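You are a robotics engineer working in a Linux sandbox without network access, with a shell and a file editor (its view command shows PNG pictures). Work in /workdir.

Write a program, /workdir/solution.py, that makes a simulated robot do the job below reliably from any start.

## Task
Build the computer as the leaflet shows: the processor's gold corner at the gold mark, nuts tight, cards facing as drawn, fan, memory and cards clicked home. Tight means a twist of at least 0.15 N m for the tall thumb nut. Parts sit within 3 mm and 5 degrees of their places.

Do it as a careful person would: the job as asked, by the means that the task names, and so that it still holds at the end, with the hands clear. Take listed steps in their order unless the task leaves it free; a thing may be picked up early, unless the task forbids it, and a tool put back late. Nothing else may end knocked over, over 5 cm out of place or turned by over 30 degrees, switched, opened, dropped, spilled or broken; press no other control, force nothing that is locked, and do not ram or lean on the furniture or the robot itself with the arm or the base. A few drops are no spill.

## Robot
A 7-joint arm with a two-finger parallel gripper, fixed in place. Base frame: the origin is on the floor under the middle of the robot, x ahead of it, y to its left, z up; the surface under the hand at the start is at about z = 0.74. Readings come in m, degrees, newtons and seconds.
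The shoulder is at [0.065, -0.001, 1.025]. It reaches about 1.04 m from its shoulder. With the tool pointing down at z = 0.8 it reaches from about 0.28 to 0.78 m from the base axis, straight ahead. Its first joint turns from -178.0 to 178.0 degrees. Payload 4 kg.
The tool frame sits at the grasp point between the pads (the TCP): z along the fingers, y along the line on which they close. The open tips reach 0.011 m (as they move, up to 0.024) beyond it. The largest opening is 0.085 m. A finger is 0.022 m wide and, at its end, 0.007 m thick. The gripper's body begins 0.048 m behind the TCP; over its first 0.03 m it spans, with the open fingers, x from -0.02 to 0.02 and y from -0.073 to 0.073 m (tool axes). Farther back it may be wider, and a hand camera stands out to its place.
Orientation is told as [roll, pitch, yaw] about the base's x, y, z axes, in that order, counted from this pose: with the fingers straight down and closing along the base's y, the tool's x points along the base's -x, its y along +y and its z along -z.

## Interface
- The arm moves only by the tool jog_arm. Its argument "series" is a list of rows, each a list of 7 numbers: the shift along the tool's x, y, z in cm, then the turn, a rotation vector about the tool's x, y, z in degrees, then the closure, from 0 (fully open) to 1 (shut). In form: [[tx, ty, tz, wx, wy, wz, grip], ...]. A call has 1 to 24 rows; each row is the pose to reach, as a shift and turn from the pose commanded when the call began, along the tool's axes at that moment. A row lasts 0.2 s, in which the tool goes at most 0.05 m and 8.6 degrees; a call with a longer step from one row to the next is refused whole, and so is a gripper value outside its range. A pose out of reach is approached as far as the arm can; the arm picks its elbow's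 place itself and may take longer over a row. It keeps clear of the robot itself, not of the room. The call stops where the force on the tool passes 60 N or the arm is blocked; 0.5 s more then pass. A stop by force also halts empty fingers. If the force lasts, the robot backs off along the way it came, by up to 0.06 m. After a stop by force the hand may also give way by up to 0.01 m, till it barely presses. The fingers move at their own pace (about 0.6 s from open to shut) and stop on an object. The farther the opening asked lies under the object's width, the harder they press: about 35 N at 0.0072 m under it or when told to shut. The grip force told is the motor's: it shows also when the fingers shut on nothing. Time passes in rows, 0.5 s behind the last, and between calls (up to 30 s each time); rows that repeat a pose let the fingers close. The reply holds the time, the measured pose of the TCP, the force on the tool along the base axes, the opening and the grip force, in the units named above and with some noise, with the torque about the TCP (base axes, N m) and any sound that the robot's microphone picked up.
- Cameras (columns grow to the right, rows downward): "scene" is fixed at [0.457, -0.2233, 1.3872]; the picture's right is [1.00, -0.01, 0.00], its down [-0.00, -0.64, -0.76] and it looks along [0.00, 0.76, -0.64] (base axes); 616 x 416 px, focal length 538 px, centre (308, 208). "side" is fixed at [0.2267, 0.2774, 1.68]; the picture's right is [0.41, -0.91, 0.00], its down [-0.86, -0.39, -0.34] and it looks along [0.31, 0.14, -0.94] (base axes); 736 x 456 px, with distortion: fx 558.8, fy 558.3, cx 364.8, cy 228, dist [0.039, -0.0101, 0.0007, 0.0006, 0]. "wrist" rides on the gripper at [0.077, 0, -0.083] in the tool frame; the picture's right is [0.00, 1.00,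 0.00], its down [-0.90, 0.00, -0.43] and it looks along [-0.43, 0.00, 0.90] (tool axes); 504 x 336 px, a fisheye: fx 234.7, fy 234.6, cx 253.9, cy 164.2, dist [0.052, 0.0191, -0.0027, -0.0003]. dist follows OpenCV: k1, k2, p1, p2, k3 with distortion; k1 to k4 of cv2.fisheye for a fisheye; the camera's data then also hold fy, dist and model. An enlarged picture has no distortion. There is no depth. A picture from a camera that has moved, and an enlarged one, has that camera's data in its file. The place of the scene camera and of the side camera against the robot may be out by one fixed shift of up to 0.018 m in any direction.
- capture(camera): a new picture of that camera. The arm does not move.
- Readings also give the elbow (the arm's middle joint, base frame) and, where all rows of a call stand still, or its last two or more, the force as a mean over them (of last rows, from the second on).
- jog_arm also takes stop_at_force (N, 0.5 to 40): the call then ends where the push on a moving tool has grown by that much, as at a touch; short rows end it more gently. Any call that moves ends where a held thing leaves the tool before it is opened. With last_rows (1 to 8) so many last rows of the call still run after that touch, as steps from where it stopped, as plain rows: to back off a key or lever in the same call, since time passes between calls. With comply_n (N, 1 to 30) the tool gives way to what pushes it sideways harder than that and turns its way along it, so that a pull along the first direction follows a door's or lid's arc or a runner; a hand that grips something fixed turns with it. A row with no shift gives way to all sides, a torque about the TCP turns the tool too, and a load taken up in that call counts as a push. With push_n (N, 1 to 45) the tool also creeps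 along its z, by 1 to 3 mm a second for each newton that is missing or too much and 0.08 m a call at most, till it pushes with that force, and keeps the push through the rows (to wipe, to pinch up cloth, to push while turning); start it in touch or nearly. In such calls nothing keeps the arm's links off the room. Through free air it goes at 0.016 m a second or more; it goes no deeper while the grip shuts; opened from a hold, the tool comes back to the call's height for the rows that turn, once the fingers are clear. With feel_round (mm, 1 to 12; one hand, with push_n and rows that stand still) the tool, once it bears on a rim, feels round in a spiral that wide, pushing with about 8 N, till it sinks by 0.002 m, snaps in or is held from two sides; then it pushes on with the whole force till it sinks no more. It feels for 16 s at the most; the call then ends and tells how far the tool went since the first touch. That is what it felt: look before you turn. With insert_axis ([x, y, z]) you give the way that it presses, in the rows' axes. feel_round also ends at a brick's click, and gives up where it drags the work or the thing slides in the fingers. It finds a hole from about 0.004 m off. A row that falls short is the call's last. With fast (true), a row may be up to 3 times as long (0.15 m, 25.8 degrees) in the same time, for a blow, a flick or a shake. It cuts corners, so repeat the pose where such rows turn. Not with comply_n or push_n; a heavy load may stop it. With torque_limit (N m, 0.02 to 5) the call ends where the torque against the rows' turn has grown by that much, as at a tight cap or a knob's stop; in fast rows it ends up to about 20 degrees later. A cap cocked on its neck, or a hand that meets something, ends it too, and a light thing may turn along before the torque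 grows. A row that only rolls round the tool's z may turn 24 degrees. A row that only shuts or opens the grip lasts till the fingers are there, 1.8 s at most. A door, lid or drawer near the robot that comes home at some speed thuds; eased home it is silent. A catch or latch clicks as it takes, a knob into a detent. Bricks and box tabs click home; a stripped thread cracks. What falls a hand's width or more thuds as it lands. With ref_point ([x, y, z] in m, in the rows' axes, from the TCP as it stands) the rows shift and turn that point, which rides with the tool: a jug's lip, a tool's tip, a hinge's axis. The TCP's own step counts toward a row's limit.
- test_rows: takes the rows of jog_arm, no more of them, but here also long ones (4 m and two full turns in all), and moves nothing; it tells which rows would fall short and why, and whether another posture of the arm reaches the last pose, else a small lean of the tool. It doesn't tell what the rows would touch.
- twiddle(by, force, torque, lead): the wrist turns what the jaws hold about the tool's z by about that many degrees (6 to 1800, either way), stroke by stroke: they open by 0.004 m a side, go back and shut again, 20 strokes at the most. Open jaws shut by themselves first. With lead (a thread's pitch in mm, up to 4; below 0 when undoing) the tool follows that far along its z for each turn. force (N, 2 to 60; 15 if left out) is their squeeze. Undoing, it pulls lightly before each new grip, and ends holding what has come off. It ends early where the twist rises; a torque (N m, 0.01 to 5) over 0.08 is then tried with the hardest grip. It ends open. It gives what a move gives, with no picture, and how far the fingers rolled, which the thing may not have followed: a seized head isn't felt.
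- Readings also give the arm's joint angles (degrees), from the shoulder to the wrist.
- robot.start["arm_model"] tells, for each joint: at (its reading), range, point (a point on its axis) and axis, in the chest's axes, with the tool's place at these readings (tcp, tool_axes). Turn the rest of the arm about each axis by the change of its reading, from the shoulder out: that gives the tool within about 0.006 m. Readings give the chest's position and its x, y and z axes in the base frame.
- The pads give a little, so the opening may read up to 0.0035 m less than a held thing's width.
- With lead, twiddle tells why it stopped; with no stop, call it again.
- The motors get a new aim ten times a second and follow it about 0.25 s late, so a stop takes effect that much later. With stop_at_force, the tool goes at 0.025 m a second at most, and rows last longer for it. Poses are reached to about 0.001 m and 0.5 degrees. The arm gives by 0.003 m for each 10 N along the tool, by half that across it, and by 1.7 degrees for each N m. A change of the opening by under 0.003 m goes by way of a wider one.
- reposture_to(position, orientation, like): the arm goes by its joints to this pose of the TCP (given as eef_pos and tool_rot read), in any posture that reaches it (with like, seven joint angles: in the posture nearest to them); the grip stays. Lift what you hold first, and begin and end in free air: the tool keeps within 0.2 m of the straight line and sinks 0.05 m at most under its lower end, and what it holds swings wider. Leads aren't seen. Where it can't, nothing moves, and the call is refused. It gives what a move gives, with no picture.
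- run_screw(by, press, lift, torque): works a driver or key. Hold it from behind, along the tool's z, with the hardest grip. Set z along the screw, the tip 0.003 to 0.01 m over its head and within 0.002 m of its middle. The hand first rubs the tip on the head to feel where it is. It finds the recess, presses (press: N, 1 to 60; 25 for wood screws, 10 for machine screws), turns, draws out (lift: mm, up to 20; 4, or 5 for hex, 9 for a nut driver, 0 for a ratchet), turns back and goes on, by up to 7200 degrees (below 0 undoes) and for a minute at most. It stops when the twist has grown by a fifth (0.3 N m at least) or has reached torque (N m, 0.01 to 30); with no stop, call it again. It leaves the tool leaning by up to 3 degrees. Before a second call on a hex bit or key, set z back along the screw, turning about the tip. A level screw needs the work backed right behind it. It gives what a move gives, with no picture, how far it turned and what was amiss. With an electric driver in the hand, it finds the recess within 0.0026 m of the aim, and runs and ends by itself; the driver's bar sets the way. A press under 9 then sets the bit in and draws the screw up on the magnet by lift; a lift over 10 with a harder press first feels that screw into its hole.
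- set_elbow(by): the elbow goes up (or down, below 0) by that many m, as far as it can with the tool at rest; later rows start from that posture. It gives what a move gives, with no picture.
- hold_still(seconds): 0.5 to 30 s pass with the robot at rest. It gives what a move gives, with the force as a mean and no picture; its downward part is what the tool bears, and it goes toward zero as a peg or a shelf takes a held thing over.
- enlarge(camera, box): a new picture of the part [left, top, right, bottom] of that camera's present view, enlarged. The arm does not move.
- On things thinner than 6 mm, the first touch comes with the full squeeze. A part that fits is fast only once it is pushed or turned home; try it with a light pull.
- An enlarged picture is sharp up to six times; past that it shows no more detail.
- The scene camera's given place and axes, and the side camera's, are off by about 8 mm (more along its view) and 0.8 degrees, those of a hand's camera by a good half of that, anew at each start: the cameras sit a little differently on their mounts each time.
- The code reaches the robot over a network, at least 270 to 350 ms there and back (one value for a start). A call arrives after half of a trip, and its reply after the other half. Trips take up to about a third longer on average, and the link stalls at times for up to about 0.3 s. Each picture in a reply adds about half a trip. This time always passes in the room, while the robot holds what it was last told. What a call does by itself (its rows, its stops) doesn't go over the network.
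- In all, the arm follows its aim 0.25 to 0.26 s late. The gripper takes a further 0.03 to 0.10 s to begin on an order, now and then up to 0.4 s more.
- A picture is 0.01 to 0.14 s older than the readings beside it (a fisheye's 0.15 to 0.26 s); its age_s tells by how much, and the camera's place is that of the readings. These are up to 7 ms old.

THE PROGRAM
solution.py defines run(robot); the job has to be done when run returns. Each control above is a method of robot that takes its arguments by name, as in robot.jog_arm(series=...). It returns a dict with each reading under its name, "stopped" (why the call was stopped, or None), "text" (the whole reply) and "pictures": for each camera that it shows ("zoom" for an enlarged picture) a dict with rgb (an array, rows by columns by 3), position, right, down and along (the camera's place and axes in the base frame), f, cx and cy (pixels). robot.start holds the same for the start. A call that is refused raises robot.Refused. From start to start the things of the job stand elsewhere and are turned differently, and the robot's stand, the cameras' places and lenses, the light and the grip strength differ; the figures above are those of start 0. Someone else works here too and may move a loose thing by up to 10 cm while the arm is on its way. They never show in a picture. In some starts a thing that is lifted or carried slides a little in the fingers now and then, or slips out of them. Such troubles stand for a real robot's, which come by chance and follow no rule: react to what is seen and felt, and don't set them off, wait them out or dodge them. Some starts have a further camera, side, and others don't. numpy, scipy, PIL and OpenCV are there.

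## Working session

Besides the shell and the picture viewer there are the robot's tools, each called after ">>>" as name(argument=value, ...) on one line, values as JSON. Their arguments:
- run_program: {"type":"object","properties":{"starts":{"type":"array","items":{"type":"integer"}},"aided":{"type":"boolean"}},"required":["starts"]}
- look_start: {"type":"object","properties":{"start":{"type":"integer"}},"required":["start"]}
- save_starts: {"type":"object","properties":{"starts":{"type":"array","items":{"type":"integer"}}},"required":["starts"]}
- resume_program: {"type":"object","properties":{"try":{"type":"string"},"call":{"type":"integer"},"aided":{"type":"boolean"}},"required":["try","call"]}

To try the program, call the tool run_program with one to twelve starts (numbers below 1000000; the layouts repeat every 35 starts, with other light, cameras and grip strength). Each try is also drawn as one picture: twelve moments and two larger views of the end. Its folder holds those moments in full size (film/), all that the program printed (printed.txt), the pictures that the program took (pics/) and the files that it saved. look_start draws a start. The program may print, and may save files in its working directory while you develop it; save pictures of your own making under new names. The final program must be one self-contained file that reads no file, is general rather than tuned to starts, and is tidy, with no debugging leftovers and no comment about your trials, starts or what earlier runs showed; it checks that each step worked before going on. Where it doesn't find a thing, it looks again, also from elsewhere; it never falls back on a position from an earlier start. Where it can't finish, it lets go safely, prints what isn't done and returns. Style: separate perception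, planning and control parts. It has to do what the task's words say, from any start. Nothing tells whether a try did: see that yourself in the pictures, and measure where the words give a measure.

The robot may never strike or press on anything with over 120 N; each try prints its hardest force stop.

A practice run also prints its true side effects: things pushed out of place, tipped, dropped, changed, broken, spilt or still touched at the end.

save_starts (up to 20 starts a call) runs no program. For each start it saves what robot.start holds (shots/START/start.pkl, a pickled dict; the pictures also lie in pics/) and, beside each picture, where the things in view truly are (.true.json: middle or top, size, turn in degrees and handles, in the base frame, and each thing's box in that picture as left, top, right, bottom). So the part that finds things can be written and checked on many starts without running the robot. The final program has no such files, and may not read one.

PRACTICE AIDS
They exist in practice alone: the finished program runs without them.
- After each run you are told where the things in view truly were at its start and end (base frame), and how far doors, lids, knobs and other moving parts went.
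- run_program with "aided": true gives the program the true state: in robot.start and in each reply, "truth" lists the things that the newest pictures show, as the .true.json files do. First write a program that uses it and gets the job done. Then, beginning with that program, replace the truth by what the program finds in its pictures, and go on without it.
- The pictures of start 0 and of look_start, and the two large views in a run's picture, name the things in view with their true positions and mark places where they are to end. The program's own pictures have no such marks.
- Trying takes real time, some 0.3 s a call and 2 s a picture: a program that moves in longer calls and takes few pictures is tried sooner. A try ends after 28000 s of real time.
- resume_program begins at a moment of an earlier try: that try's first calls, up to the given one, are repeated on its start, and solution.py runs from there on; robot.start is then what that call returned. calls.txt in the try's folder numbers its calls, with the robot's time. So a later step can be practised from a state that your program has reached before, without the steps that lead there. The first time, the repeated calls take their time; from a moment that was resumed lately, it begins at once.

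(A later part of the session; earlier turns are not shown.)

```bash
cd /workdir && cat src/c_fit.py src/d1_board.py src/d2_parts.py
```

```text
from a_geometry import *
#>>

# -------------------------------------------------------------- perception

def opponent(rgb):
    """Log brightness and two colour differences, in which light and colour cast are mere offsets."""
    log = np.log(rgb.astype('f4') + 20)
    return np.stack([log.mean(-1), 1.5 * (log[..., 0] - log[..., 1]), 1.5 * (log[..., 1] - log[..., 2])], -1)


class View:
    """A picture with its camera. told is the camera's pose as reported, pose the corrected one."""

    def __init__(self, picture):
        self.rgb, self.model = picture['rgb'], picture.get('model')
        self.size = np.array(self.rgb.shape[1::-1])
        self.focal = np.array([picture['f'], picture.get('fy', picture['f'])])
        self.centre = np.array([picture['cx'], picture['cy']]) - .5
        self.lens = np.array(picture.get('dist', ()))
        left, _, right = np.linalg.svd(np.array([picture[k] for k in ('right', 'down', 'along')]).T)
        self.told = self.pose = frame(1000 * np.array(picture['position']), left @ right)
        self.smooth = cv2.GaussianBlur(self.rgb.astype('f4'), (0, 0), .7)
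        self.field, self.painted = cache(self._field), cache(self._painted)
        self.depth = np.pad(np.full(self.size[::-1] - 4, np.inf, 'f4'), 2)  # how far each pixel sees

    def pixels(self, points):
        """Where points given in the camera's frame show."""
        if self.model == 'fisheye':
            angle = np.minimum(np.arctan2(norm(points[..., :2], axis=-1, keepdims=True), points[..., 2:]), 1.5)
            flat = unit(points[..., :2]) * angle * np.polyval([*self.lens[::-1], 1], angle ** 2)
        else:
            flat = points[..., :2] / np.maximum(points[..., 2:], 1)
            if self.lens.size:
                flat = flat * np.polyval([*self.lens[1::-1], 1], np.minimum((flat ** 2).sum(-1, keepdims=True), 1))
        return flat * self.focal + self.centre

    def project(self, points):
        return self.pixels(apply(inv(self.pose), points))

    def scale(self, point):
        """Pixels to the mm at this point."""
        return self.focal[0] / norm(self.pose[:3, 3] - point)

    def screened(self, things, grown):
        """This enlarged picture with the things in it known, so that nothing is sought in or behind them."""
        view = copy(self)
        view.depth = self.depth.copy()
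        for thing in things:
            local = inv(self.pose) @ thing.pose
            for solid in thing.shape.bodies:
                corners = apply(local, solid.corners)
                pixels, pad = self.pixels(corners), 2 * abs(grown) * self.focal / max(corners[:, 2].min(), 20)
                low, high = (np.clip(p, 0, self.size).astype(int) for p in (pixels.min(0) - pad, pixels.max(0) + pad))
                if corners[:, 2].max() < 1 or (high <= low).any():
                    continue
                grid = np.stack(np.meshgrid(*(np.arange(a, b, 2) + .5 for a, b in zip(low, high))), -1)
                rays = np.dstack([(grid - self.centre) / self.focal, np.ones(grid.shape[:2])]) @ local[:3, :3]
                patch = view.depth[low[1]:high[1], low[0]:high[0]]
                depth = solid.entry(inv(local)[:3, 3], rays, grown).repeat(2, 0).repeat(2, 1)
                np.minimum(patch, depth[:patch.shape[0], :patch.shape[1]], out=patch)
        return view

    def shows(self, points, margin=2):
        """Which points lie in the picture and are not behind a known thing."""
        local = apply(inv(self.pose), points)
        pixels = self.pixels(local)
        inside = ((pixels > margin) & (pixels < self.size - 1 - margin)).all(-1)
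        column, row = np.clip(pixels.round(), 0, self.size - 1).astype(int).T
        return inside & (local[..., 2] < self.depth[row, column])

    def sample(self, pixels, image=None):
        pixels = pixels.astype('f4')
        return cv2.remap(self.smooth if image is None else image, pixels[..., 0], pixels[..., 1],
                         cv2.INTER_CUBIC if image is None else cv2.INTER_LINEAR, borderMode=cv2.BORDER_REPLICATE)

    def _field(self, blur):
        """The picture's edges, spread by the blur, as complex numbers at twice the angle of their normals."""
        root = 16 * np.sqrt(self.smooth.clip(0) + 10)
        dx, dy = (cv2.Sobel(root, cv2.CV_32F, *order) / 8 for order in ((1, 0), (0, 1)))
        doubled = ((dx + 1j * dy) ** 2).sum(-1)
        slope = 16 * np.sqrt(doubled)
        crest = cv2.Canny(slope.real.astype('i2'), slope.imag.astype('i2'), 30, 30, L2gradient=True) > 0
        doubled *= crest / (abs(doubled) + 25)
        spread = 2.5 * blur * cv2.GaussianBlur(np.dstack([doubled.real, doubled.imag]), (0, 0), blur) @ [1, 1j]
        return (spread / np.maximum(1, abs(spread))).astype('c8')

    def _painted(self, paint, blur=1):
        """How much of the paint shows around each pixel."""
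        hue, saturation, value = cv2.split(cv2.cvtColor(self.smooth / 255, cv2.COLOR_RGB2HSV))
        mask = (hue - paint.hue[0]) % 360 <= np.ptp(paint.hue)
        for channel, (least, most) in ((saturation, paint.saturation), (value, paint.value)):
            mask &= (channel >= least) & (channel <= most + .01)
        return cv2.GaussianBlur(mask.astype('f4'), (0, 0), blur)

    def edges(self, shape, pose, margin=2):
        """The shape's edge points in view: own coordinates, pixels, normals, and how much each counts."""
        points, ways, worth = shape.seen_from(apply(inv(pose), self.pose[:3, 3]))
        keep = self.shows(apply(pose, points), margin)
        pixels = self.project(apply(pose, points[keep]))
        along = self.project(apply(pose, points[keep] + .1 * ways[keep])) - pixels
        return points[keep], pixels, unit(along)[:, ::-1] * [-1, 1], worth[keep]


def match_edges(view, shape, pose, reach):
    """Pairs each edge point of the shape with the picture's edge within reach pixels of it."""
    points, pixels, normals, worth = view.edges(shape, pose, reach + 3)
    if not len(points):
        return points, pixels, normals, np.zeros(0)
    offsets, along = np.arange(-reach - 1, reach + 1.01, .5), normals[:, ::-1] * [1, -1]
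    line = pixels[:, None] + offsets[:, None] * normals[:, None]
    profile = sum(view.sample(line + k * along[:, None]) for k in (-1.5, 0, 1.5)) / 3
    slope = norm(profile[:, 2:] - profile[:, :-2], axis=2)
    before, peak, after, offsets = slope[:, :-2], slope[:, 1:-1], slope[:, 2:], offsets[2:-2]
    merit = np.where((peak > before) & (peak >= after) & (peak > 3),
                     np.sqrt(peak) * np.exp(-.5 * (offsets / (.6 * reach)) ** 2), 0)
    best = np.arange(len(points)), merit.argmax(1)
    before, peak, after = before[best], peak[best], after[best]
    offset = offsets[best[1]] + .25 * (before - after) / np.minimum(before - 2 * peak + after, -1e-6)
    weight = (merit[best] > 0) * np.minimum(peak, 20) / 20 * worth
    return points, pixels + (offset * (weight > 0))[:, None] * normals, normals, weight


def adjust(views, shape, pose, freedom, reaches=(12, 8, 6, 4, 3, 2), mount_freedom=()):
    """Moves the shape, and if asked the camera on its mount, till its edges lie on those in the views.

    The freedoms tell how far each of the six coordinates is expected to be out; one of 0 is held.
    Returns the pose, the camera's correction and the share of edge points that lie on an edge.
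    """
    freedom = np.r_[freedom, mount_freedom]
    stiffness, change = np.diag(1 / (freedom + 1e-6) ** 2), np.zeros(len(freedom))
    cameras, support = [view.pose for view in views], 0.

    def place(x):
        if len(mount_freedom):
            for view, camera in zip(views, cameras):
                view.pose = camera @ nudge(x[6:])
        return pose @ about(shape.middle, nudge(x[:6]))

    def misses(x):
        at = place(x)
        return np.concatenate([((view.project(apply(at, points)) - found) * normals).sum(1)
                               for view, (points, found, normals, _) in zip(views, pairs)])

    for reach in reaches:
        at = place(change)
        pairs = [match_edges(view, shape, at, reach) for view in views]
        strength, miss = np.concatenate([p[3] for p in pairs]), misses(change)
        if len(miss) < 20:
            support = 0.
            break
        slopes = np.stack([(misses(change + d) - miss) / .01 for d in .01 * np.eye(len(change))], 1)
        step = np.zeros(len(change))
        for k in range(8):
            weight = strength / (1 + ((miss + slopes @ step) / max(.5, .5 * reach * .7 ** k)) ** 2)
            step = -np.linalg.solve(slopes.T @ (slopes * weight[:, None]) + stiffness,
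                                    slopes.T @ (weight * miss) + stiffness @ change)
        change += step
        support = np.mean((strength > 0) & (abs(miss + slopes @ step) < 1.2))
    return place(change), nudge(np.r_[change[6:], np.zeros(6)]), support
from c_fit import *
from b_kit import *
#>>

def board_pattern():
    """The board from above at 1 mm a pixel, with zero mean."""
    x, y = np.meshgrid(*[np.arange(-150, 151)] * 2)
    paint = np.tile(np.float32((20, 65, 45)), (*x.shape, 1))
    patches = [(slot, colour) for slots, colour in SLOTS.values() for slot in slots]
    patches += [((0, 32, 47, 47), SLOTS['white'][1]), ((0, 32, 38, 38), SLOTS['yellow'][1])]
    for (x0, y0, length, width), colour in patches:
        paint[(abs(x - x0) < length / 2) & (abs(y - y0) < width / 2)] = colour
    pattern, inside = opponent(cv2.GaussianBlur(paint, (0, 0), 2.5)), (abs(x) < 103) & (abs(y) < 88)
    return (pattern - pattern[inside].mean(0)) * inside[..., None]


def spot_board(view, around, span, yaws, grain):
    """Correlates the board's pattern with the picture laid flat. Returns the score and the board's pose."""
    steps = np.arange(-span - 150, span + 150, grain)
    x, y = np.meshgrid(around[0] + steps, around[1] + steps)
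    pixels = view.project(np.stack([x, y, np.full(x.shape, around[2] + SLOT_TOP - 2)], -1))
    flat = opponent(view.sample(pixels, cv2.GaussianBlur(view.smooth, (0, 0), 1)))
    window, size, pattern = (int(190 / grain) | 1,) * 2, int(300 / grain) | 1, board_pattern()
    contrast = window[0] * np.sqrt((cv2.blur(flat ** 2, window) - cv2.blur(flat, window) ** 2).sum(-1).clip(0) + .03)
    inner, best = np.s_[size // 2:-(size // 2), size // 2:-(size // 2)], (-1., None)
    for yaw in yaws:
        warp = cv2.getRotationMatrix2D((150, 150), -float(yaw), 1 / grain) + [0, 0, size // 2 - 150]
        template = cv2.warpAffine(pattern, warp, (size, size))
        score = cv2.matchTemplate(flat, template / np.linalg.norm(template), cv2.TM_CCORR) / contrast[inner]
        at = np.unravel_index(score.argmax(), score.shape)
        if score[at] > best[0]:
            best = score[at], shift(x[inner][at], y[inner][at], around[2]) @ turn('z', yaw)
    return best


def calibrate(views, board):
    """The board's pose and the correction of the camera's reported pose, from views at several angles."""
    corners = np.array([(90 * i, 70 * j, SLOT_TOP) for i, j in CORNERS])
    guesses = [spot_board(view, board[:3, 3], 30, yaw_of(board) + np.arange(-5, 6), 1.5)[1] for view in views]

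    def misses(x):
        points = apply(board @ nudge([*x[:3], 0, 0, x[3]]), corners)
        return np.r_[np.ravel([view.pixels(apply(inv(view.told @ nudge(x[4:])), points)) - pixels
                               for view, pixels in seen]), .02 * x[4:]]

    for _ in range(2):
        seen = []
        for view, guess in zip(views, guesses):
            starts = (adjust([view], SOCKETS, raised(guess, height), (5, 5, 10, 2, 2, 2))[0] for height in (-8, -4, 0, 4, 8))
            pose, _, support = max((adjust([view], BOARD, start, (2, 2, 3, 1, 1, 1), reaches=(4, 3, 2)) for start in starts),
                                   key=lambda fit: fit[2])
            if support > .6:
                seen.append((view, view.project(apply(pose, corners))))
        if len(seen) < 4:
            raise Setback('the board is not clear in enough views')
        x = least_squares(misses, np.zeros(10), loss='soft_l1').x
        for view in views:
            view.pose = view.told @ nudge(x[4:])
        board, more, support = adjust(views, BOARD, board @ nudge([*x[:3], 0, 0, x[3]]),
                                      (2, 2, 2, 0, 0, 1), (4, 3, 2, 2), (2, 2, 2, 1, 1, 1))
        guesses = [board] * len(views)
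    note('calibrated', gap(np.eye(4), board), gap(np.eye(4), nudge(x[4:]) @ more), support)  #dev
    if support < .8:
        raise Setback('the views of the board disagree')
    return board, nudge(x[4:]) @ more


class Eye:
    """The wrist camera."""

    def __init__(self, robot, arm):
        self.robot, self.arm = robot, arm
        self.whole = View(robot.capture(camera='wrist')['pictures']['wrist'])
        self.mount, self.correction = inv(arm.pose) @ self.whole.told, np.eye(4)

    def look(self, target, radius):
        """An enlarged picture of what lies within the radius of the target, with the hand in it known."""
        local = apply(inv(self.arm.pose @ self.mount @ self.correction), target)
        half = np.clip(self.whole.focal[0] * np.arctan(radius / norm(local)), 42, 160)
        centre = np.clip(self.whole.pixels(local), half, self.whole.size - half)
        corners = [int(c) for c in (*(centre - half), *(centre + half))]
        view = View(self.robot.enlarge(camera='wrist', box=corners)['pictures']['zoom'])
        view.pose, view.tool = view.told @ self.correction, view.told @ inv(self.mount)
        return view.screened([Thing(Shape(hand_shape(round(self.arm.opening)).solids[:-1]), view.tool)], .7)
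from d1_board import *
#>>

RANDOM = np.random.default_rng(0)
SIGHTS = unit(lattice((-1, -1, -1), (1, 1, 1), 1 / 3)[abs(lattice((-1, -1, -1), (1, 1, 1), 1 / 3)).max(1) > .9])
SAMPLES = 96
EDGE_DOUBT, PAINT_DOUBT, PAINT_WORTH = .25, .5, .25
SURE, POSSIBLE = .45, .28  # merits of a match
FREE, UPRIGHT = np.ones(6), np.array([1., 1, 0, 0, 0, 1])


class Looks:
    """What a shape shows from each of the SIGHTS: samples of its edges and of its paints, and what each is worth."""

    def __init__(self, shape):
        self.shape = shape
        self.paints = list(dict.fromkeys(solid.paint for solid in shape.solids if solid.paint))
        columns = zip(*(self._edges(sight) + self._faces(sight) for sight in SIGHTS))
        self.points, self.ways, self.length, self.spots, self.paint, self.area = (np.array(c, 'f4') for c in columns)

    @staticmethod
    def _picks(worth):
        shares = np.cumsum(worth)
        return np.searchsorted(shares, (np.arange(SAMPLES) + .5) / SAMPLES * shares[-1]), shares[-1] / SAMPLES

    def _edges(self, sight):
        points, ways, worth = self.shape.seen_from(self.shape.middle + 180 * sight)
        picks, each = self._picks(worth * self.shape.step)
        return points[picks].T, ways[picks].T, each

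    def _faces(self, sight):
        shape, across = self.shape, np.linalg.svd(sight[None])[2][1:]
        eye = shape.middle + 180 * sight
        rays = lattice((-1, -1), (1, 1), 1 / 25) @ across * 1.05 * shape.radius - 180 * sight
        entries = np.array([solid.entry(eye, rays) for solid in shape.solids])
        first, reach = entries.argmin(0), entries.min(0)
        paint = np.array([self.paints.index(s.paint) if s.paint else 0 for s in shape.solids])[first]
        worth = np.array([s.paint.worth if s.paint else 0 for s in shape.solids])[first] * (reach < np.inf)
        picks, each = self._picks(worth * (1.05 * shape.radius / 25) ** 2)
        return (eye + rays * np.minimum(reach, 2)[:, None])[picks].T, paint[picks], each * PAINT_WORTH


looks_of = cache(Looks)


def evidence(views, shape, poses, grain, stride=1):
    """For each pose, how much in the views speaks for the shape being there, and how much could.

    Edges and paint count for it where they show and against it where they don't; what is hidden doesn't count.
    """
    looks, (total, most) = looks_of(shape), np.zeros((2, len(poses)))
    for view in views:
        local = (inv(view.pose) @ poses).astype('f4')
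        middles = local[:, :3, :3] @ shape.middle + local[:, :3, 3]
        near = np.flatnonzero((abs(view.pixels(middles) - view.size / 2) < .52 * view.size).all(1))
        if not len(near):
            continue
        axes, places = local[near, :3, :3], local[near, :3, 3:]
        sight = (-np.einsum('pi,pij->pj', middles[near], axes) @ SIGHTS.T).argmax(1)
        blur = max(1, round(.55 * grain * view.focal[0] / np.median(middles[near, 2])))

        def locate(samples):
            x, y, z = (axes @ samples[sight, :, ::stride] + places).swapaxes(0, 1)
            x, y = x / z, y / z
            column, row = (np.clip(u * f + c + .5, 0, n - 1).astype('i4')
                           for u, f, c, n in zip((x, y), view.focal.tolist(), view.centre.tolist(), view.size.tolist()))
            index = row * view.size[0] + column
            depth = view.depth.take(index)
            return x, y, index, (z < depth, depth > 0)

        def count(found, seen, worth, doubt):
            shown, framed = seen
            total[near] += stride * worth[sight] * ((found - doubt) * shown).sum(1)
            most[near] += stride * worth[sight] * (1 - doubt) * np.maximum(shown.sum(1), .75 * framed.sum(1))

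        x, y, index, seen = locate(looks.points)
        dx, dy, dz = (axes @ looks.ways[sight, :, ::stride]).swapaxes(0, 1)
        dx, dy, field = dx - x * dz, dy - y * dz, view.field(blur).take(index)
        count(((dy * dy - dx * dx) * field.real - 2 * dx * dy * field.imag) / (dx * dx + dy * dy + 1e-9),
              seen, looks.length, EDGE_DOUBT)
        if looks.paints:
            _, _, index, seen = locate(looks.spots)
            paints = np.stack([view.painted(paint, blur) for paint in looks.paints])
            index = index + looks.paint[sight, ::stride].astype('i4') * view.depth.size
            count(paints.take(index), seen, looks.area, PAINT_DOUBT)
    return total, most


def distinct(kind, poses, scores, grain, count):
    """The best poses that differ from each other."""
    order = np.argsort(-scores)[:20 * count]
    cells = [apply(poses[order], [kind.shape.middle])[:, 0] / (2 * grain), 2 * poses[order, :3, 2]]
    cells += [2 * poses[order, :3, 0]] * bool(kind.symmetry)
    return poses[order[np.sort(np.unique(np.hstack(cells).round(), axis=0, return_index=True)[1])[:count]]]


def search(views, kind, poses, freedom=FREE, flips=True):
    """The part as the views show it, sought from these poses by ever finer random steps."""
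    shape, freedom = kind.shape, freedom * [1, 1, 1, 1, 1, kind.symmetry > 0]
    levers = np.sqrt((shape.size ** 2).sum() - shape.size ** 2) / 3
    steps = freedom * np.r_[1, 1, 1, np.degrees(1 / levers)]
    turns = [turn(axis, angle) for axis, free in zip('xyz', freedom[3:]) if free and flips
             for angle in ((90, 180, 270) if axis == 'z' and np.ptp(shape.size[:2]) < 1 else (180,))]
    scores = np.concatenate([evidence(views, shape, some, 3.5, 4)[0] for some in np.array_split(poses, len(poses) // 5000 + 1)])
    for grain, count, stride, flipped in ((3.5, 300, 4, 8), (2.2, 90, 3, 4), (1.4, 24, 2, 2), (.8, 6, 1, 0)):
        poses = distinct(kind, poses, scores, grain, count)
        poses = np.concatenate([poses, *(poses[:flipped] @ about(shape.middle, flip) for flip in turns)])
        for _ in range(10):
            size = (len(poses), 12, 6)
            moves = steps * RANDOM.normal(size=size) * (RANDOM.random(size) < .45)
            moves *= np.exp(RANDOM.uniform(np.log(.2 * grain), np.log(3 + grain), (*size[:2], 1)))
            moves[:, 0] = 0
            tried = poses.repeat(12, 0) @ about(shape.middle, nudge(moves.reshape(-1, 6)))
            scores = evidence(views, shape, tried, grain, stride)[0].reshape(-1, 12)
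            poses, scores = tried[12 * np.arange(len(poses)) + scores.argmax(1)], scores.max(1)
    return polish(views, kind, poses[scores.argmax()], freedom)


def polish(views, kind, pose, freedom):
    """The part with its edges laid exactly on those in the views."""
    pose = adjust(views, kind.shape, pose, 2 * freedom * [1, 1, 1, 1, 1, kind.symmetry > 0], (4, 3, 2))[0]
    total, most = evidence(views, kind.shape, pose[None], 1.5)
    return Part(kind, pose, float(total[0] / max(most[0], 40)))


def scatter(kind, relief, area, count, upright=False):
    """Poses in which the part may rest within the area, which is given by two corners on the mat."""
    places = RANDOM.uniform(*area, (count, 2))
    tilts = RANDOM.choice([0, 90, -90, 180], count, p=(.3, .32, .32, .06) if kind.height > 20 else (.84, .04, .04, .08))
    leans = RANDOM.normal(size=(count, 6)) * [0, 0, 0, 16, 6, 0] * (RANDOM.random((count, 1)) < .7)
    poses = turn('z', RANDOM.uniform(0, 360, count))
    if not upright:
        poses = poses @ nudge(leans) @ turn('x', tilts)
    poses = poses @ shift(*-kind.shape.middle)
    floors = relief.at(places + RANDOM.normal(size=(count, 2)) * (0 if upright else kind.shape.radius / 3))
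    floors = floors + kind.perch * (RANDOM.random(count) < .5) * (floors == 0)
    low = (poses[:, 2, :3] @ kind.shape.corners.T).min(1) + poses[:, 2, 3]
    return relief.mat @ frame(np.c_[places, floors - low]) @ poses


def sight(views, kind, relief, area):
    """The best match for a part of this kind within the area, as it was delivered or else any way up."""
    count = int(np.prod(np.subtract(*area[::-1])) / 2)
    standing = search(views, kind.as_delivered, scatter(kind.as_delivered, relief, area, count, upright=True), UPRIGHT)
    standing.kind = kind
    if standing.merit > SURE and kind is not SINK:
        return standing
    fallen = search(views, kind, np.r_[scatter(kind, relief, area, 2 * count), [standing.pose]])
    return fallen if fallen.merit > standing.merit + .05 else standing


def settle(views, part, level):
    """The part exactly upright and on the mat, the table or its stand, if that is about how it shows."""
    kind, foot = part.kind, part.middle[2] - part.shape.size[2] / 2 - level
    floor = min((TABLE_TOP, 0, kind.perch), key=lambda floor: abs(foot - floor))
    if tilt_of(part.pose) > 5 or abs(foot - floor) > 1.8:
        return part
    pose = shift(*part.middle - [0, 0, foot - floor]) @ turn('z', yaw_of(part.pose)) @ shift(*-part.shape.middle)
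    return polish(views, kind, pose, UPRIGHT)


def along_fins(views, pose):
    """The heat sink's pose, with y along its fins."""
    top = apply(pose, lattice((-15, -15, 24), (15, 15, 24), 1 / 3)).reshape(91, 91, 3)
    stripes = sum(np.array([abs(np.diff(view.sample(view.project(top)), axis=axis)).mean() for axis in (0, 1)])
                  for view in views)
    return pose @ turn('z', 90 * (stripes[0] > stripes[1]))


def gold_mark(views, socket):
    """The socket's pose, turned by quarter turns so that the gold mark lies off its corner at -x, -y."""
    patch, poses = lattice((-31, -31, 0), (-25, -25, 0), 1), socket @ turn('z', (0, 90, 180, 270))
    gold = [np.mean([view.sample(view.project(points)[None], view.painted(MARK)) for view in views])
            for points in apply(poses, patch)]
    if max(gold) < .15 or max(gold) < 2 * sorted(gold)[-2]:
        raise Setback('no gold mark shows')
    return poses[np.argmax(gold)]


def looks_empty(views, place, radius):
    """Whether some view shows nothing but plain mat around the place."""
    points = lattice(place - [radius, radius, 0], place + [radius, radius, 0], 2)
    return any(abs(view.sample(view.project(points)[None], abs(view.field(2)))).mean() < .03
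               for view in views if view.shows(points).all())
```

```bash
cd /workdir && cat src/e_plan.py src/e2_grips.py src/f_arm.py
```

```text
from b_kit import *
#>>

# ---------------------------------------------------------------- planning

def tool_pose(place, yaw, lean=(0., 0.)):
    """The tool pointing down, turned by yaw, then leaned by a level rotation vector."""
    return shift(*place) @ nudge([0, 0, 0, *lean, 0]) @ turn('z', yaw) @ FLIP


def yaw_and_lean(tool):
    back = -tool[:3, 2]
    lean = unit(np.cross(UP, back))[:2] * np.degrees(np.arccos(np.clip(back[2], -1, 1)))
    return yaw_of(nudge([0, 0, 0, *-lean, 0]) @ tool @ FLIP), lean


class Reach:
    """What the arm can reach with its elbow up, from the robot's own account of its joints."""

    def __init__(self, start):
        model = start['arm_model']
        joints = 1000 * (np.array(model['point']) + start['chest position'])
        self.shoulder = np.r_[joints[0, :2], joints[1, 2]]
        self.upper, self.fore = norm(joints[3] - joints[1]), norm(joints[5] - joints[3])
        self.span = self.upper + self.fore - 14
        self.hand = norm(1000 * (np.array(model['tcp']) - model['point'][5]))

    def wrist(self, tool):
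        return apply(tool, [0, 0, -self.hand]) - self.shoulder

    def azimuth(self, tool):
        return float(np.degrees(np.arctan2(*self.wrist(tool)[1::-1])))

    def roll(self, tool):
        """About what the last joint reads at this pose."""
        return float(wrap(180 - self.azimuth(tool) + yaw_and_lean(tool)[0]))

    def allows(self, tool):
        wrist = self.wrist(tool)
        span, out = norm(wrist), norm(wrist[:2])
        if not (290 < span < self.span and out > 200 and abs(self.roll(tool)) < 150):
            return False
        pitch = np.arctan2(wrist[2], out) - np.arccos((span ** 2 + self.fore ** 2 - self.upper ** 2)
                                                      / (2 * span * self.fore))
        forearm = np.r_[wrist[:2] / out * np.cos(pitch), np.sin(pitch)]
        return bool(forearm @ tool[:3, 2] > np.cos(np.radians(108)))

    def outward(self, place):
        return np.r_[unit(place[:2] - self.shoulder[:2]), 0]

    def leaned(self, tool, pivot=None):
        """The pose, leaned about the pivot as little as brings the wrist within reach."""
        pivot = tool[:3, 3] if pivot is None else pivot
        axis = np.cross(self.outward(pivot), UP)
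        for angle in range(50):
            pose = about(pivot, nudge([0, 0, 0, *(angle * axis)])) @ tool
            if norm(self.wrist(pose)) < self.span - 2:
                break
        return pose

    def drawn_in(self, tool):
        """The pose, shifted towards the robot as little as brings the wrist within reach."""
        while norm(self.wrist(tool)) > self.span - 4 and norm(self.wrist(tool)[:2]) > 200:
            tool = shift(*(-2 * self.outward(tool[:3, 3]))) @ tool
        return tool

    def facing(self, place, roll, lean=(0., 0.)):
        """The tool at this place, turned so that the last joint reads about roll."""
        return tool_pose(place, roll - 180 + self.azimuth(tool_pose(place, 0, lean)), lean)

    def tidy(self, tool):
        """A pose at the same place that is well within the last joint's range."""
        return self.facing(tool[:3, 3], np.clip(self.roll(tool), -130, 130), yaw_and_lean(tool)[1])

    def line(self, start, goal, roll, step):
        """Poses from start to goal that turn the way the last joint allows, and its reading at the goal."""
        (yaw, lean), (goal_yaw, goal_lean) = yaw_and_lean(start), yaw_and_lean(goal)
        swing = wrap(self.azimuth(goal) - self.azimuth(start))
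        spin = wrap(goal_yaw - yaw)
        spin += 360 * round((self.roll(goal) - (roll + spin - swing)) / 360)
        way = goal[:3, 3] - start[:3, 3]
        count = int(max(norm(way) / step, np.hypot(spin, 1.3 * norm(goal_lean - lean)) / 7.5)) + 1
        return [tool_pose(start[:3, 3] + share * way, yaw + share * spin, lean + share * (goal_lean - lean))
                for share in np.arange(1, count + 1) / count], roll + spin - swing


def lowest(tool, opening):
    """The height of the hand's lowest point."""
    return apply(tool, hand_shape(round(opening)).corners)[:, 2].min()


def viewpoint(reach, mount, target, distance, roll, clear_of, slant=0., aside=0.):
    """A pose from which the camera sees the target past the open fingers, with the hand above clear_of."""
    sight = apply(frame(axes=mount[:3, :3]), [0, -np.sin(np.radians(12)), np.cos(np.radians(12))])
    while True:
        tool = reach.facing(target, roll) @ turn('y', slant) @ shift(*-(mount[:3, 3] + distance * sight + [0, aside, 0]))
        tool = reach.leaned(tool, target)
        if lowest(tool, WIDEST) >= clear_of:
            return tool
        distance += 10
from e_plan import *
from d2_parts import RANDOM
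#>>

@dataclass(eq=False)
class Pinch:
    """Two opposite faces by which the fingers can take a part."""
    origin: np.ndarray  # the point between the pads, in the part's frame; y is the closing line
    width: float
    face: np.ndarray  # points of the faces, in that frame
    bite: float  # how far the tips go beyond the point
    spare: float  # how much wider the fingers come
    firm: bool  # whether the part can be fitted like this

    @property
    def opening(self):
        return min(self.width + self.spare, WIDEST)

    def stance(self, lean, side):
        """The tool's pose in the part's frame."""
        return (self.origin @ turn('y', lean) @ turn('z', side) @ FLIP
                @ shift(z=self.bite - tip_depth(self.width)))

    def grasp(self, stances):
        """The area of a face that the pad covers in each stance."""
        face = apply(np.linalg.inv(stances) @ self.origin, self.face)
        return ((abs(face[..., 0]) < 9.3) & (abs(tip_depth(self.width) - 19 - face[..., 2]) < 17.3)).sum(-1) * .5


def pinches(point, width, across, along, bite, spare, turns=(0,), firm=True, tipped=0):
    face = lattice((across[0], 0, along[0]), (across[1], 0, along[1]), .5 ** .5)
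    return [Pinch(shift(*point) @ turn('z', angle) @ turn('x', tipped), width, face, bite, spare, firm)
            for angle in turns]


def by_the_ends(kind, thickness):
    length, half = kind.shape.size[0], (kind.height - 5) / 2
    return pinches((0, 0, -half), length, (-thickness / 2, thickness / 2), (-half, half), 9, 9, (90,), False)


def by_top_and_contacts(kind):
    half = np.ptp(kind.contacts.corners[:, 0]) / 2
    return pinches(kind.foot + [0, 0, kind.height / 2], kind.height, (-half, half), (-.8, .8), 9, 10, firm=False, tipped=90)


PINCHES = {
    PROCESSOR: pinches((0, 0, -2.5), 37.5, (-18, 18), (-3.6, 2.5), 2.5, 14, (0, 90)),
    SINK: pinches((0, 0, 15), 54.9, (-12, 12), (-15, 9), 10, 17, (0, 90)),
    NUT: pinches((0, 0, -5.9), 22.2, (-3, 3), (-5.9, 5.9), 7, 13, range(0, 180, 30)),
    FAN: pinches((0, 0, -5.5), 50.1, (-22, 22), (-8, 4), 5.5, 13, (0, 90)),
    MEMORY: pinches((0, 0, -10), 6, (-33, 33), (-15, 9), 10, 7) + by_the_ends(MEMORY, 5),
    BLUE: pinches((0, 0, -13), 8.1, (-13, 13), (-24, 12), 13, 8) + by_the_ends(BLUE, 7),
    RED: pinches((-6, -5.35, -15), 12.5, (-38, 54), (-35, 11), 15, 8) + by_top_and_contacts(RED),
    PURPLE: (pinches((0, -2, -12), 5.7, (-8, 8), (-20, 9), 12, 7) + by_the_ends(PURPLE, 1.6)
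             + pinches((0, -2.8, -24.7), 26, (-2, 2), (-7, 7), 6, 9, (90,), False)),
    YELLOW: (pinches((-12, -2, -12), 5.7, (-13, 45), (-9.7, 9.6), 11, 7) + by_the_ends(YELLOW, 1.6)
             + by_top_and_contacts(YELLOW) + pinches((0, -3.8, -33), 69, (-3, 3), (-6, 6), 6, 9, (90,), False))}
YIELDS = lattice((-12, 0, -14), (12, 0, 0), 1)  # ways to take less of the part, in the tool's frame
YIELDS = YIELDS[YIELDS[:, 0] % 2 == 0]


@dataclass(frozen=True)
class Fit:
    """How a part goes into a place. Heights count from where it ends."""
    hover: float  # it is eased in from here
    caught: float = -np.inf  # it is in if it comes to rest below this
    rim: float = np.inf  # or this much lower than nearby
    push: float = 0.  # or if this force clicks it home


IN_THE_OPEN, IN_HOLDER = Fit(10, np.inf), Fit(9, 1.6, 3)
SEATINGS = {PROCESSOR: Fit(8, .8, 1.6), SINK: Fit(15, 3, 6), NUT: Fit(13, 6.2, 1.6), FAN: Fit(10, push=25),
            MEMORY: Fit(11, push=33), **dict.fromkeys((BLUE, RED, PURPLE, YELLOW), Fit(11, push=28))}


@dataclass(eq=False)
class Place:
    """Where a part may be put."""
    pose: np.ndarray
    fit: Fit
    cost: float = 0.
    is_seat: bool = False


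@dataclass(eq=False)
class Transfer:
    """How a part is taken, and where it goes."""
    part: Part
    pinch: Pinch
    held: np.ndarray  # the part's pose in the tool's frame
    goal: Place

    @property
    def release(self):
        return self.pinch.opening if self.goal.fit is IN_THE_OPEN else min(self.pinch.width + 6, WIDEST)


class Bench:
    """Where the mat, the board, the parts and their stands are."""

    def __init__(self, board):
        self.mat, self.board, self.parts, self.stands = board, board, [], []

    @property
    def level(self):
        return self.mat[2, 3]

    @property
    def ceiling(self):
        """A height that is over everything."""
        return max([self.level + 90] + [apply(part.pose, part.shape.corners)[:, 2].max() + 12 for part in self.parts])

    def on_mat(self, point):
        return apply(inv(self.mat), point)[:2]

    def floors(self):
        return [Thing(MAT, self.mat), Thing(BOARD, self.board)]

    def fixtures(self):
        return [Thing(SOCKETS, self.board), Thing(FITTINGS, self.board), Thing(LEAFLET, self.mat @ BEHIND_MAT),
                *(Thing(stand.kind.stand, stand.pose) for stand in self.stands)]

    def relief(self, but=None):
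        return Relief(self.mat, self.floors() + self.fixtures() + [part for part in self.parts if part is not but])

    def on_stand(self, part):
        foot = apply(part.pose, part.kind.foot)[2] - self.level
        return part.kind.stand is not None and tilt_of(part.pose) < 1 and abs(foot - part.kind.perch) < .5

    def add(self, part):
        """Notes where the part is, and with it its stand."""
        self.parts.append(part)
        if self.on_stand(part):
            self.stands = [stand for stand in self.stands if stand.kind is not part.kind
                           or norm(stand.middle - part.middle) > 12] + [replace(part)]

    def shift_board(self, board):
        for part in self.parts:
            if part.seated:
                part.pose = board @ inv(self.board) @ part.pose
        self.board = board


class Planner:
    """Finds how the hand can bring a part into its seat, if need be by way of other places."""

    def __init__(self, reach, bench, part, variety=0.):
        self.reach, self.bench, self.part, self.variety = reach, bench, part, variety
        self.relief = bench.relief(but=part)

    def seats(self, seat):
        kind = self.part.kind
        places = [Place(seat @ turn('z', angle), SEATINGS[kind], is_seat=True)
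                  for angle in range(0, 360, int(kind.symmetry or 30))]
        for place in places:
            off = gap(place.pose, self.part.pose)
            place.cost = norm(off[3:]) / (1 if norm(off[:2]) < 5 else 20)
        return places

    def in_holders(self, end, turned, length):
        """Places where the card, turned like this, stands with an end of this length in a free holder."""
        places = [Place(stand.pose @ shift(*stand.kind.foot) @ turn('z', yaw) @ turned @ shift(*-np.array(end)),
                        IN_HOLDER, 15 * (np.ptp(stand.kind.contacts.corners[:, 0]) < length + 3))
                  for stand in self.bench.stands for yaw in (0, 180)
                  if stand.kind.contacts and np.ptp(stand.kind.contacts.corners[:, 0]) >= length]
        skin = self.part.shape.skin
        over = skin[apply(turned, skin - end)[:, 2] > 6]
        return [place for place in places if self.relief.room(place.pose[None], over, 2)[0] > 0]

    def on_spots(self, spots, tilts, yaws):
        """Places where the part rests on the mat, tipped by one of the tilts."""
        shape, places = self.part.shape, []
        for spot, tilt, yaw in product(spots, tilts, range(0, 360, yaws)):
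            pose = turn('z', yaw) @ turn('x', tilt) @ shift(*-shape.middle)
            places.append(Place(shift(*spot) @ raised(pose, -apply(pose, shape.corners)[:, 2].min()), IN_THE_OPEN))
        return places

    def stages(self, seat, spots):
        """The places for the part in groups, each group a move farther from the seat."""
        kind = self.part.kind
        if not kind.contacts:
            return [self.seats(seat), self.on_spots(spots, (0,), 30), self.on_spots(spots, (90, 100), 45)]
        half, height = kind.shape.size[0] / 2, kind.height - 5
        on_end = [place for side in (-1, 1) if kind in (RED, YELLOW)
                  for place in self.in_holders((side * half, 0, -height / 2), turn('y', 90 * side), height)]
        return [self.seats(seat), self.in_holders(kind.foot, np.eye(4), np.ptp(kind.contacts.corners[:, 0])),
                on_end, self.on_spots(spots, (90,), 45)]

    def first_move(self, stages, part=None):
        """The transfer to the earliest stage that can be reached and from where the way leads on, or None."""
        part = part or self.part
        for k, places in enumerate(stages):
            for transfer in islice(self.transfers(part, places), 5):
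                if k == 0 or self.first_move(stages[:k], replace(part, pose=transfer.goal.pose)):
                    return transfer
        return None

    def can_work_at(self, tool, slack=0.):
        """Whether the arm gets to the pose and can rise from it; slack is a lean that would do no harm."""
        return all(self.reach.allows(shift(*(-5.4 * slack * self.reach.outward(tool[:3, 3]))) @ raised(tool, height))
                   for height in (0, 35))

    @staticmethod
    def strain(tools):
        """How awkward each pose of the tool is; infinite if it leans too far or the fingers close uphill."""
        lean, uphill = np.degrees(np.arccos(np.clip(-tools[..., 2, 2], -1, 1))), abs(tools[..., 2, 1])
        return np.where((lean > 76) | (uphill > .5), np.inf, lean / 2 + lean ** 2 / 70 + 60 * uphill)

    @staticmethod
    def room(relief, tool, opening, margin):
        """The room under the hand for each of the YIELDS."""
        cloud = hand_shape(round(opening)).skin
        points = apply(inv(relief.mat) @ tool, cloud)
        return relief.room(tool @ frame(YIELDS), cloud[points[:, 2] - relief.at(points, 22) < 13], margin)

    def crowding(self, tool, opening):
        """For each of the YIELDS, what it costs that the hand comes near other things; infinite if it meets them."""
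        near = [self.room(self.relief, tool, opening, margin) < .3 for margin in (1, 3, 5)]
        return np.where(near[0], np.inf, 9. * near[1] + 5. * near[2])

    def transfers(self, part, places):
        """The easiest way to each of the places that the part can be brought to, the easiest first."""
        if not places:
            return
        seating = places[0].is_seat
        leans = range(-180, 180, 5) if not seating else (0,) if part.kind is NUT else range(-35, 36, 5)
        grips = [(pinch, pinch.stance(lean, side)) for pinch in PINCHES[part.kind] if pinch.firm or not seating
                 for lean in leans for side in (0, 180)]
        stances = np.array([stance for _, stance in grips])
        costs = (self.strain(part.pose @ stances) + self.variety * RANDOM.random(len(grips))
                 + np.array([self.strain(place.pose @ stances) + place.cost for place in places]))
        with_part = Relief(self.bench.mat, [part], self.relief.heights)

        @cache
        def taking(i):
            pinch, stance = grips[i]
            tool = part.pose @ stance
            if not self.can_work_at(tool):
                return np.inf
            area, whole = pinch.grasp(stance @ frame(YIELDS)), pinch.grasp(pinch.stance(0, 0)[None])[0]
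            cost = np.where(area < 4, np.inf, 100 * (1 - np.sqrt(np.minimum(area / whole, 1))))
            cost += 1.5 * abs(YIELDS[:, 0]) - .5 * YIELDS[:, 2] + .03 * abs(self.reach.roll(tool))
            cost[self.room(with_part, tool, pinch.opening, 1) < .3] = np.inf
            return cost + np.maximum(self.crowding(tool, pinch.opening), self.crowding(tool, pinch.width))

        best = {}
        for k, i in zip(*np.unravel_index(np.argsort(costs, axis=None), costs.shape)):
            for done in sorted((j for j in best if 0 <= best[j][0] <= costs[k, i] + PATIENCE), key=lambda j: best[j][0]):
                yield best[done][1]
                best[done] = -1, None
            if costs[k, i] == np.inf:
                break
            (pinch, stance), least = grips[i], best.get(k, (np.inf,))[0]
            tool = places[k].pose @ stance
            if costs[k, i] + np.min(taking(i)) >= least or not self.can_work_at(tool, slack=2):
                continue
            transfer = Transfer(part, pinch, None, places[k])
            cost = costs[k, i] + taking(i) + .03 * abs(self.reach.roll(tool))
            cost += self.crowding(raised(tool, 2.5 if seating else -1.5), transfer.release)
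            if cost.min() < least:
                best[k] = cost.min(), replace(transfer, held=inv(stance @ shift(*YIELDS[cost.argmin()])))


PATIENCE = 0
from e_plan import *
#>>

# ----------------------------------------------------------------- control

class Arm:
    """Moves the tool along poses given in the base frame."""

    def __init__(self, robot):
        self.robot, self.reach, self.sounds = robot, Reach(robot.start), ''
        self._read(robot.start)
        self.aim, self.doubt = self.pose, 1.
        self.closure = float(np.clip(1 - self.opening / WIDEST, 0, 1))

    def _read(self, reply):
        self.reply, self.joints = reply, np.array(reply['joint angles'])
        axes = Rotation.from_euler('xyz', reply['tool_rot'], degrees=True).as_matrix()
        self.pose = frame(1000 * np.array(reply['eef_pos']), axes) @ FLIP
        self.opening = 1000 * reply['opening']
        self.force = np.array(reply.get('mean force', reply['force']))
        self.sounds += str(reply.get('heard') or '')

    def _call(self, name, **arguments):
        try:
            self._read(getattr(self.robot, name)(**arguments))
        except self.robot.Refused as refusal:
            raise Setback(f'the robot refused a move ({refusal})') from refusal
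        return self.reply['stopped']

    def command(self, name, **arguments):
        """Runs one of the robot's own routines; returns why it stopped, if it did."""
        stopped = self._call(name, **arguments)
        self.aim, self.doubt = self.pose, 1.
        return stopped

    def jog(self, poses, opening=None, at_rest=True, **options):
        """One call with a row for each pose; returns why it stopped, if it did.

        Rows count from the commanded pose, which the robot doesn't tell. The aim is an
        estimate of it, drawn towards the measured pose whenever the arm rests freely.
        """
        if opening is not None:
            self.closure = float(np.clip(1 - opening / WIDEST, 0, 1))
        steps = [gap(self.aim, pose) for pose in poses]
        stopped = self._call('jog_arm', series=[[*(step[:3] / 10).tolist(), *step[3:].tolist(), self.closure]
                                                for step in steps], **options)
        off = gap(poses[-1], self.pose)
        self.doubt += .02 + ((norm(steps[-1][:3]) + 3 * norm(steps[-1][3:])) / 100) ** 2
        free = at_rest and norm(self.force) < 4
        if stopped or 'push_n' in options or free and abs(off).max() > 3:
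            self.aim, self.doubt = self.pose, 1.
        elif free:
            self.doubt /= self.doubt + 1
            self.aim = poses[-1] @ nudge(self.doubt * off)
        else:
            self.aim = poses[-1]
        if stopped and 'left the tool' in stopped:
            raise Setback('the part slipped out of the fingers')
        return stopped

    def follow(self, goals, opening=None, step=40., **options):
        """Goes through the goals on straight lines; returns why it stopped, if it did."""
        poses, at, roll = [], self.aim, self.joints[6]
        for goal in goals:
            line, roll = self.reach.line(at, goal, roll, step)
            poses, at = poses + line, goal
        poses += [at] * (2 if step > 10 else 1 if step > 2 else 0)
        while poses:
            count = min(24, len(poses))
            while norm(gap(self.aim, poses[count - 1])[3:]) > 165:
                count -= 1
            stopped = self.jog(poses[:count], opening, count == len(poses), **options)
            if stopped:
                return stopped
            poses = poses[count:]
        return None

    def move(self, *goals, opening=None, step=40., **options):
        """Like follow, where the way should be free."""
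        stopped = self.follow(goals, opening, step, **options)
        if stopped:
            raise Setback(f'the arm stopped on its way ({stopped.split(";")[0]})')

    def grip(self, opening):
        self.jog([self.aim], opening)

    def press(self, force):
        """Presses straight down, giving way sideways, and then takes the pressure off again."""
        self.jog([self.aim] * 18, push_n=force, comply_n=2, insert_axis=(-self.aim[2, :3]).tolist())
        note('pressed', self.force)  #dev
        self.ease()

    def ease(self):
        """Gives way till the tool bears next to nothing."""
        for _ in range(10):
            if norm(self.force) < 2.5:
                break
            self.jog([shift(*(.4 * self.force)) @ self.aim] * 3, at_rest=False)
            note('  ease', self.force)  #dev
        self.aim, self.doubt = self.pose, 1.

    def straighten(self):
        """Brings the elbow up over the line from the shoulder to the hand."""
        if self.joints[1] < 0 or abs(self.joints[2]) > 40:
            goal = self.reach.tidy(self.pose)
            self.command('reposture_to', position=(goal[:3, 3] / 1000).tolist(),
                         orientation=Rotation.from_matrix((goal @ FLIP)[:3, :3]).as_euler('xyz', degrees=True).tolist(),
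                         like=[self.reach.azimuth(goal), 25., 0., 80., 0., 75., self.reach.roll(goal)])
```

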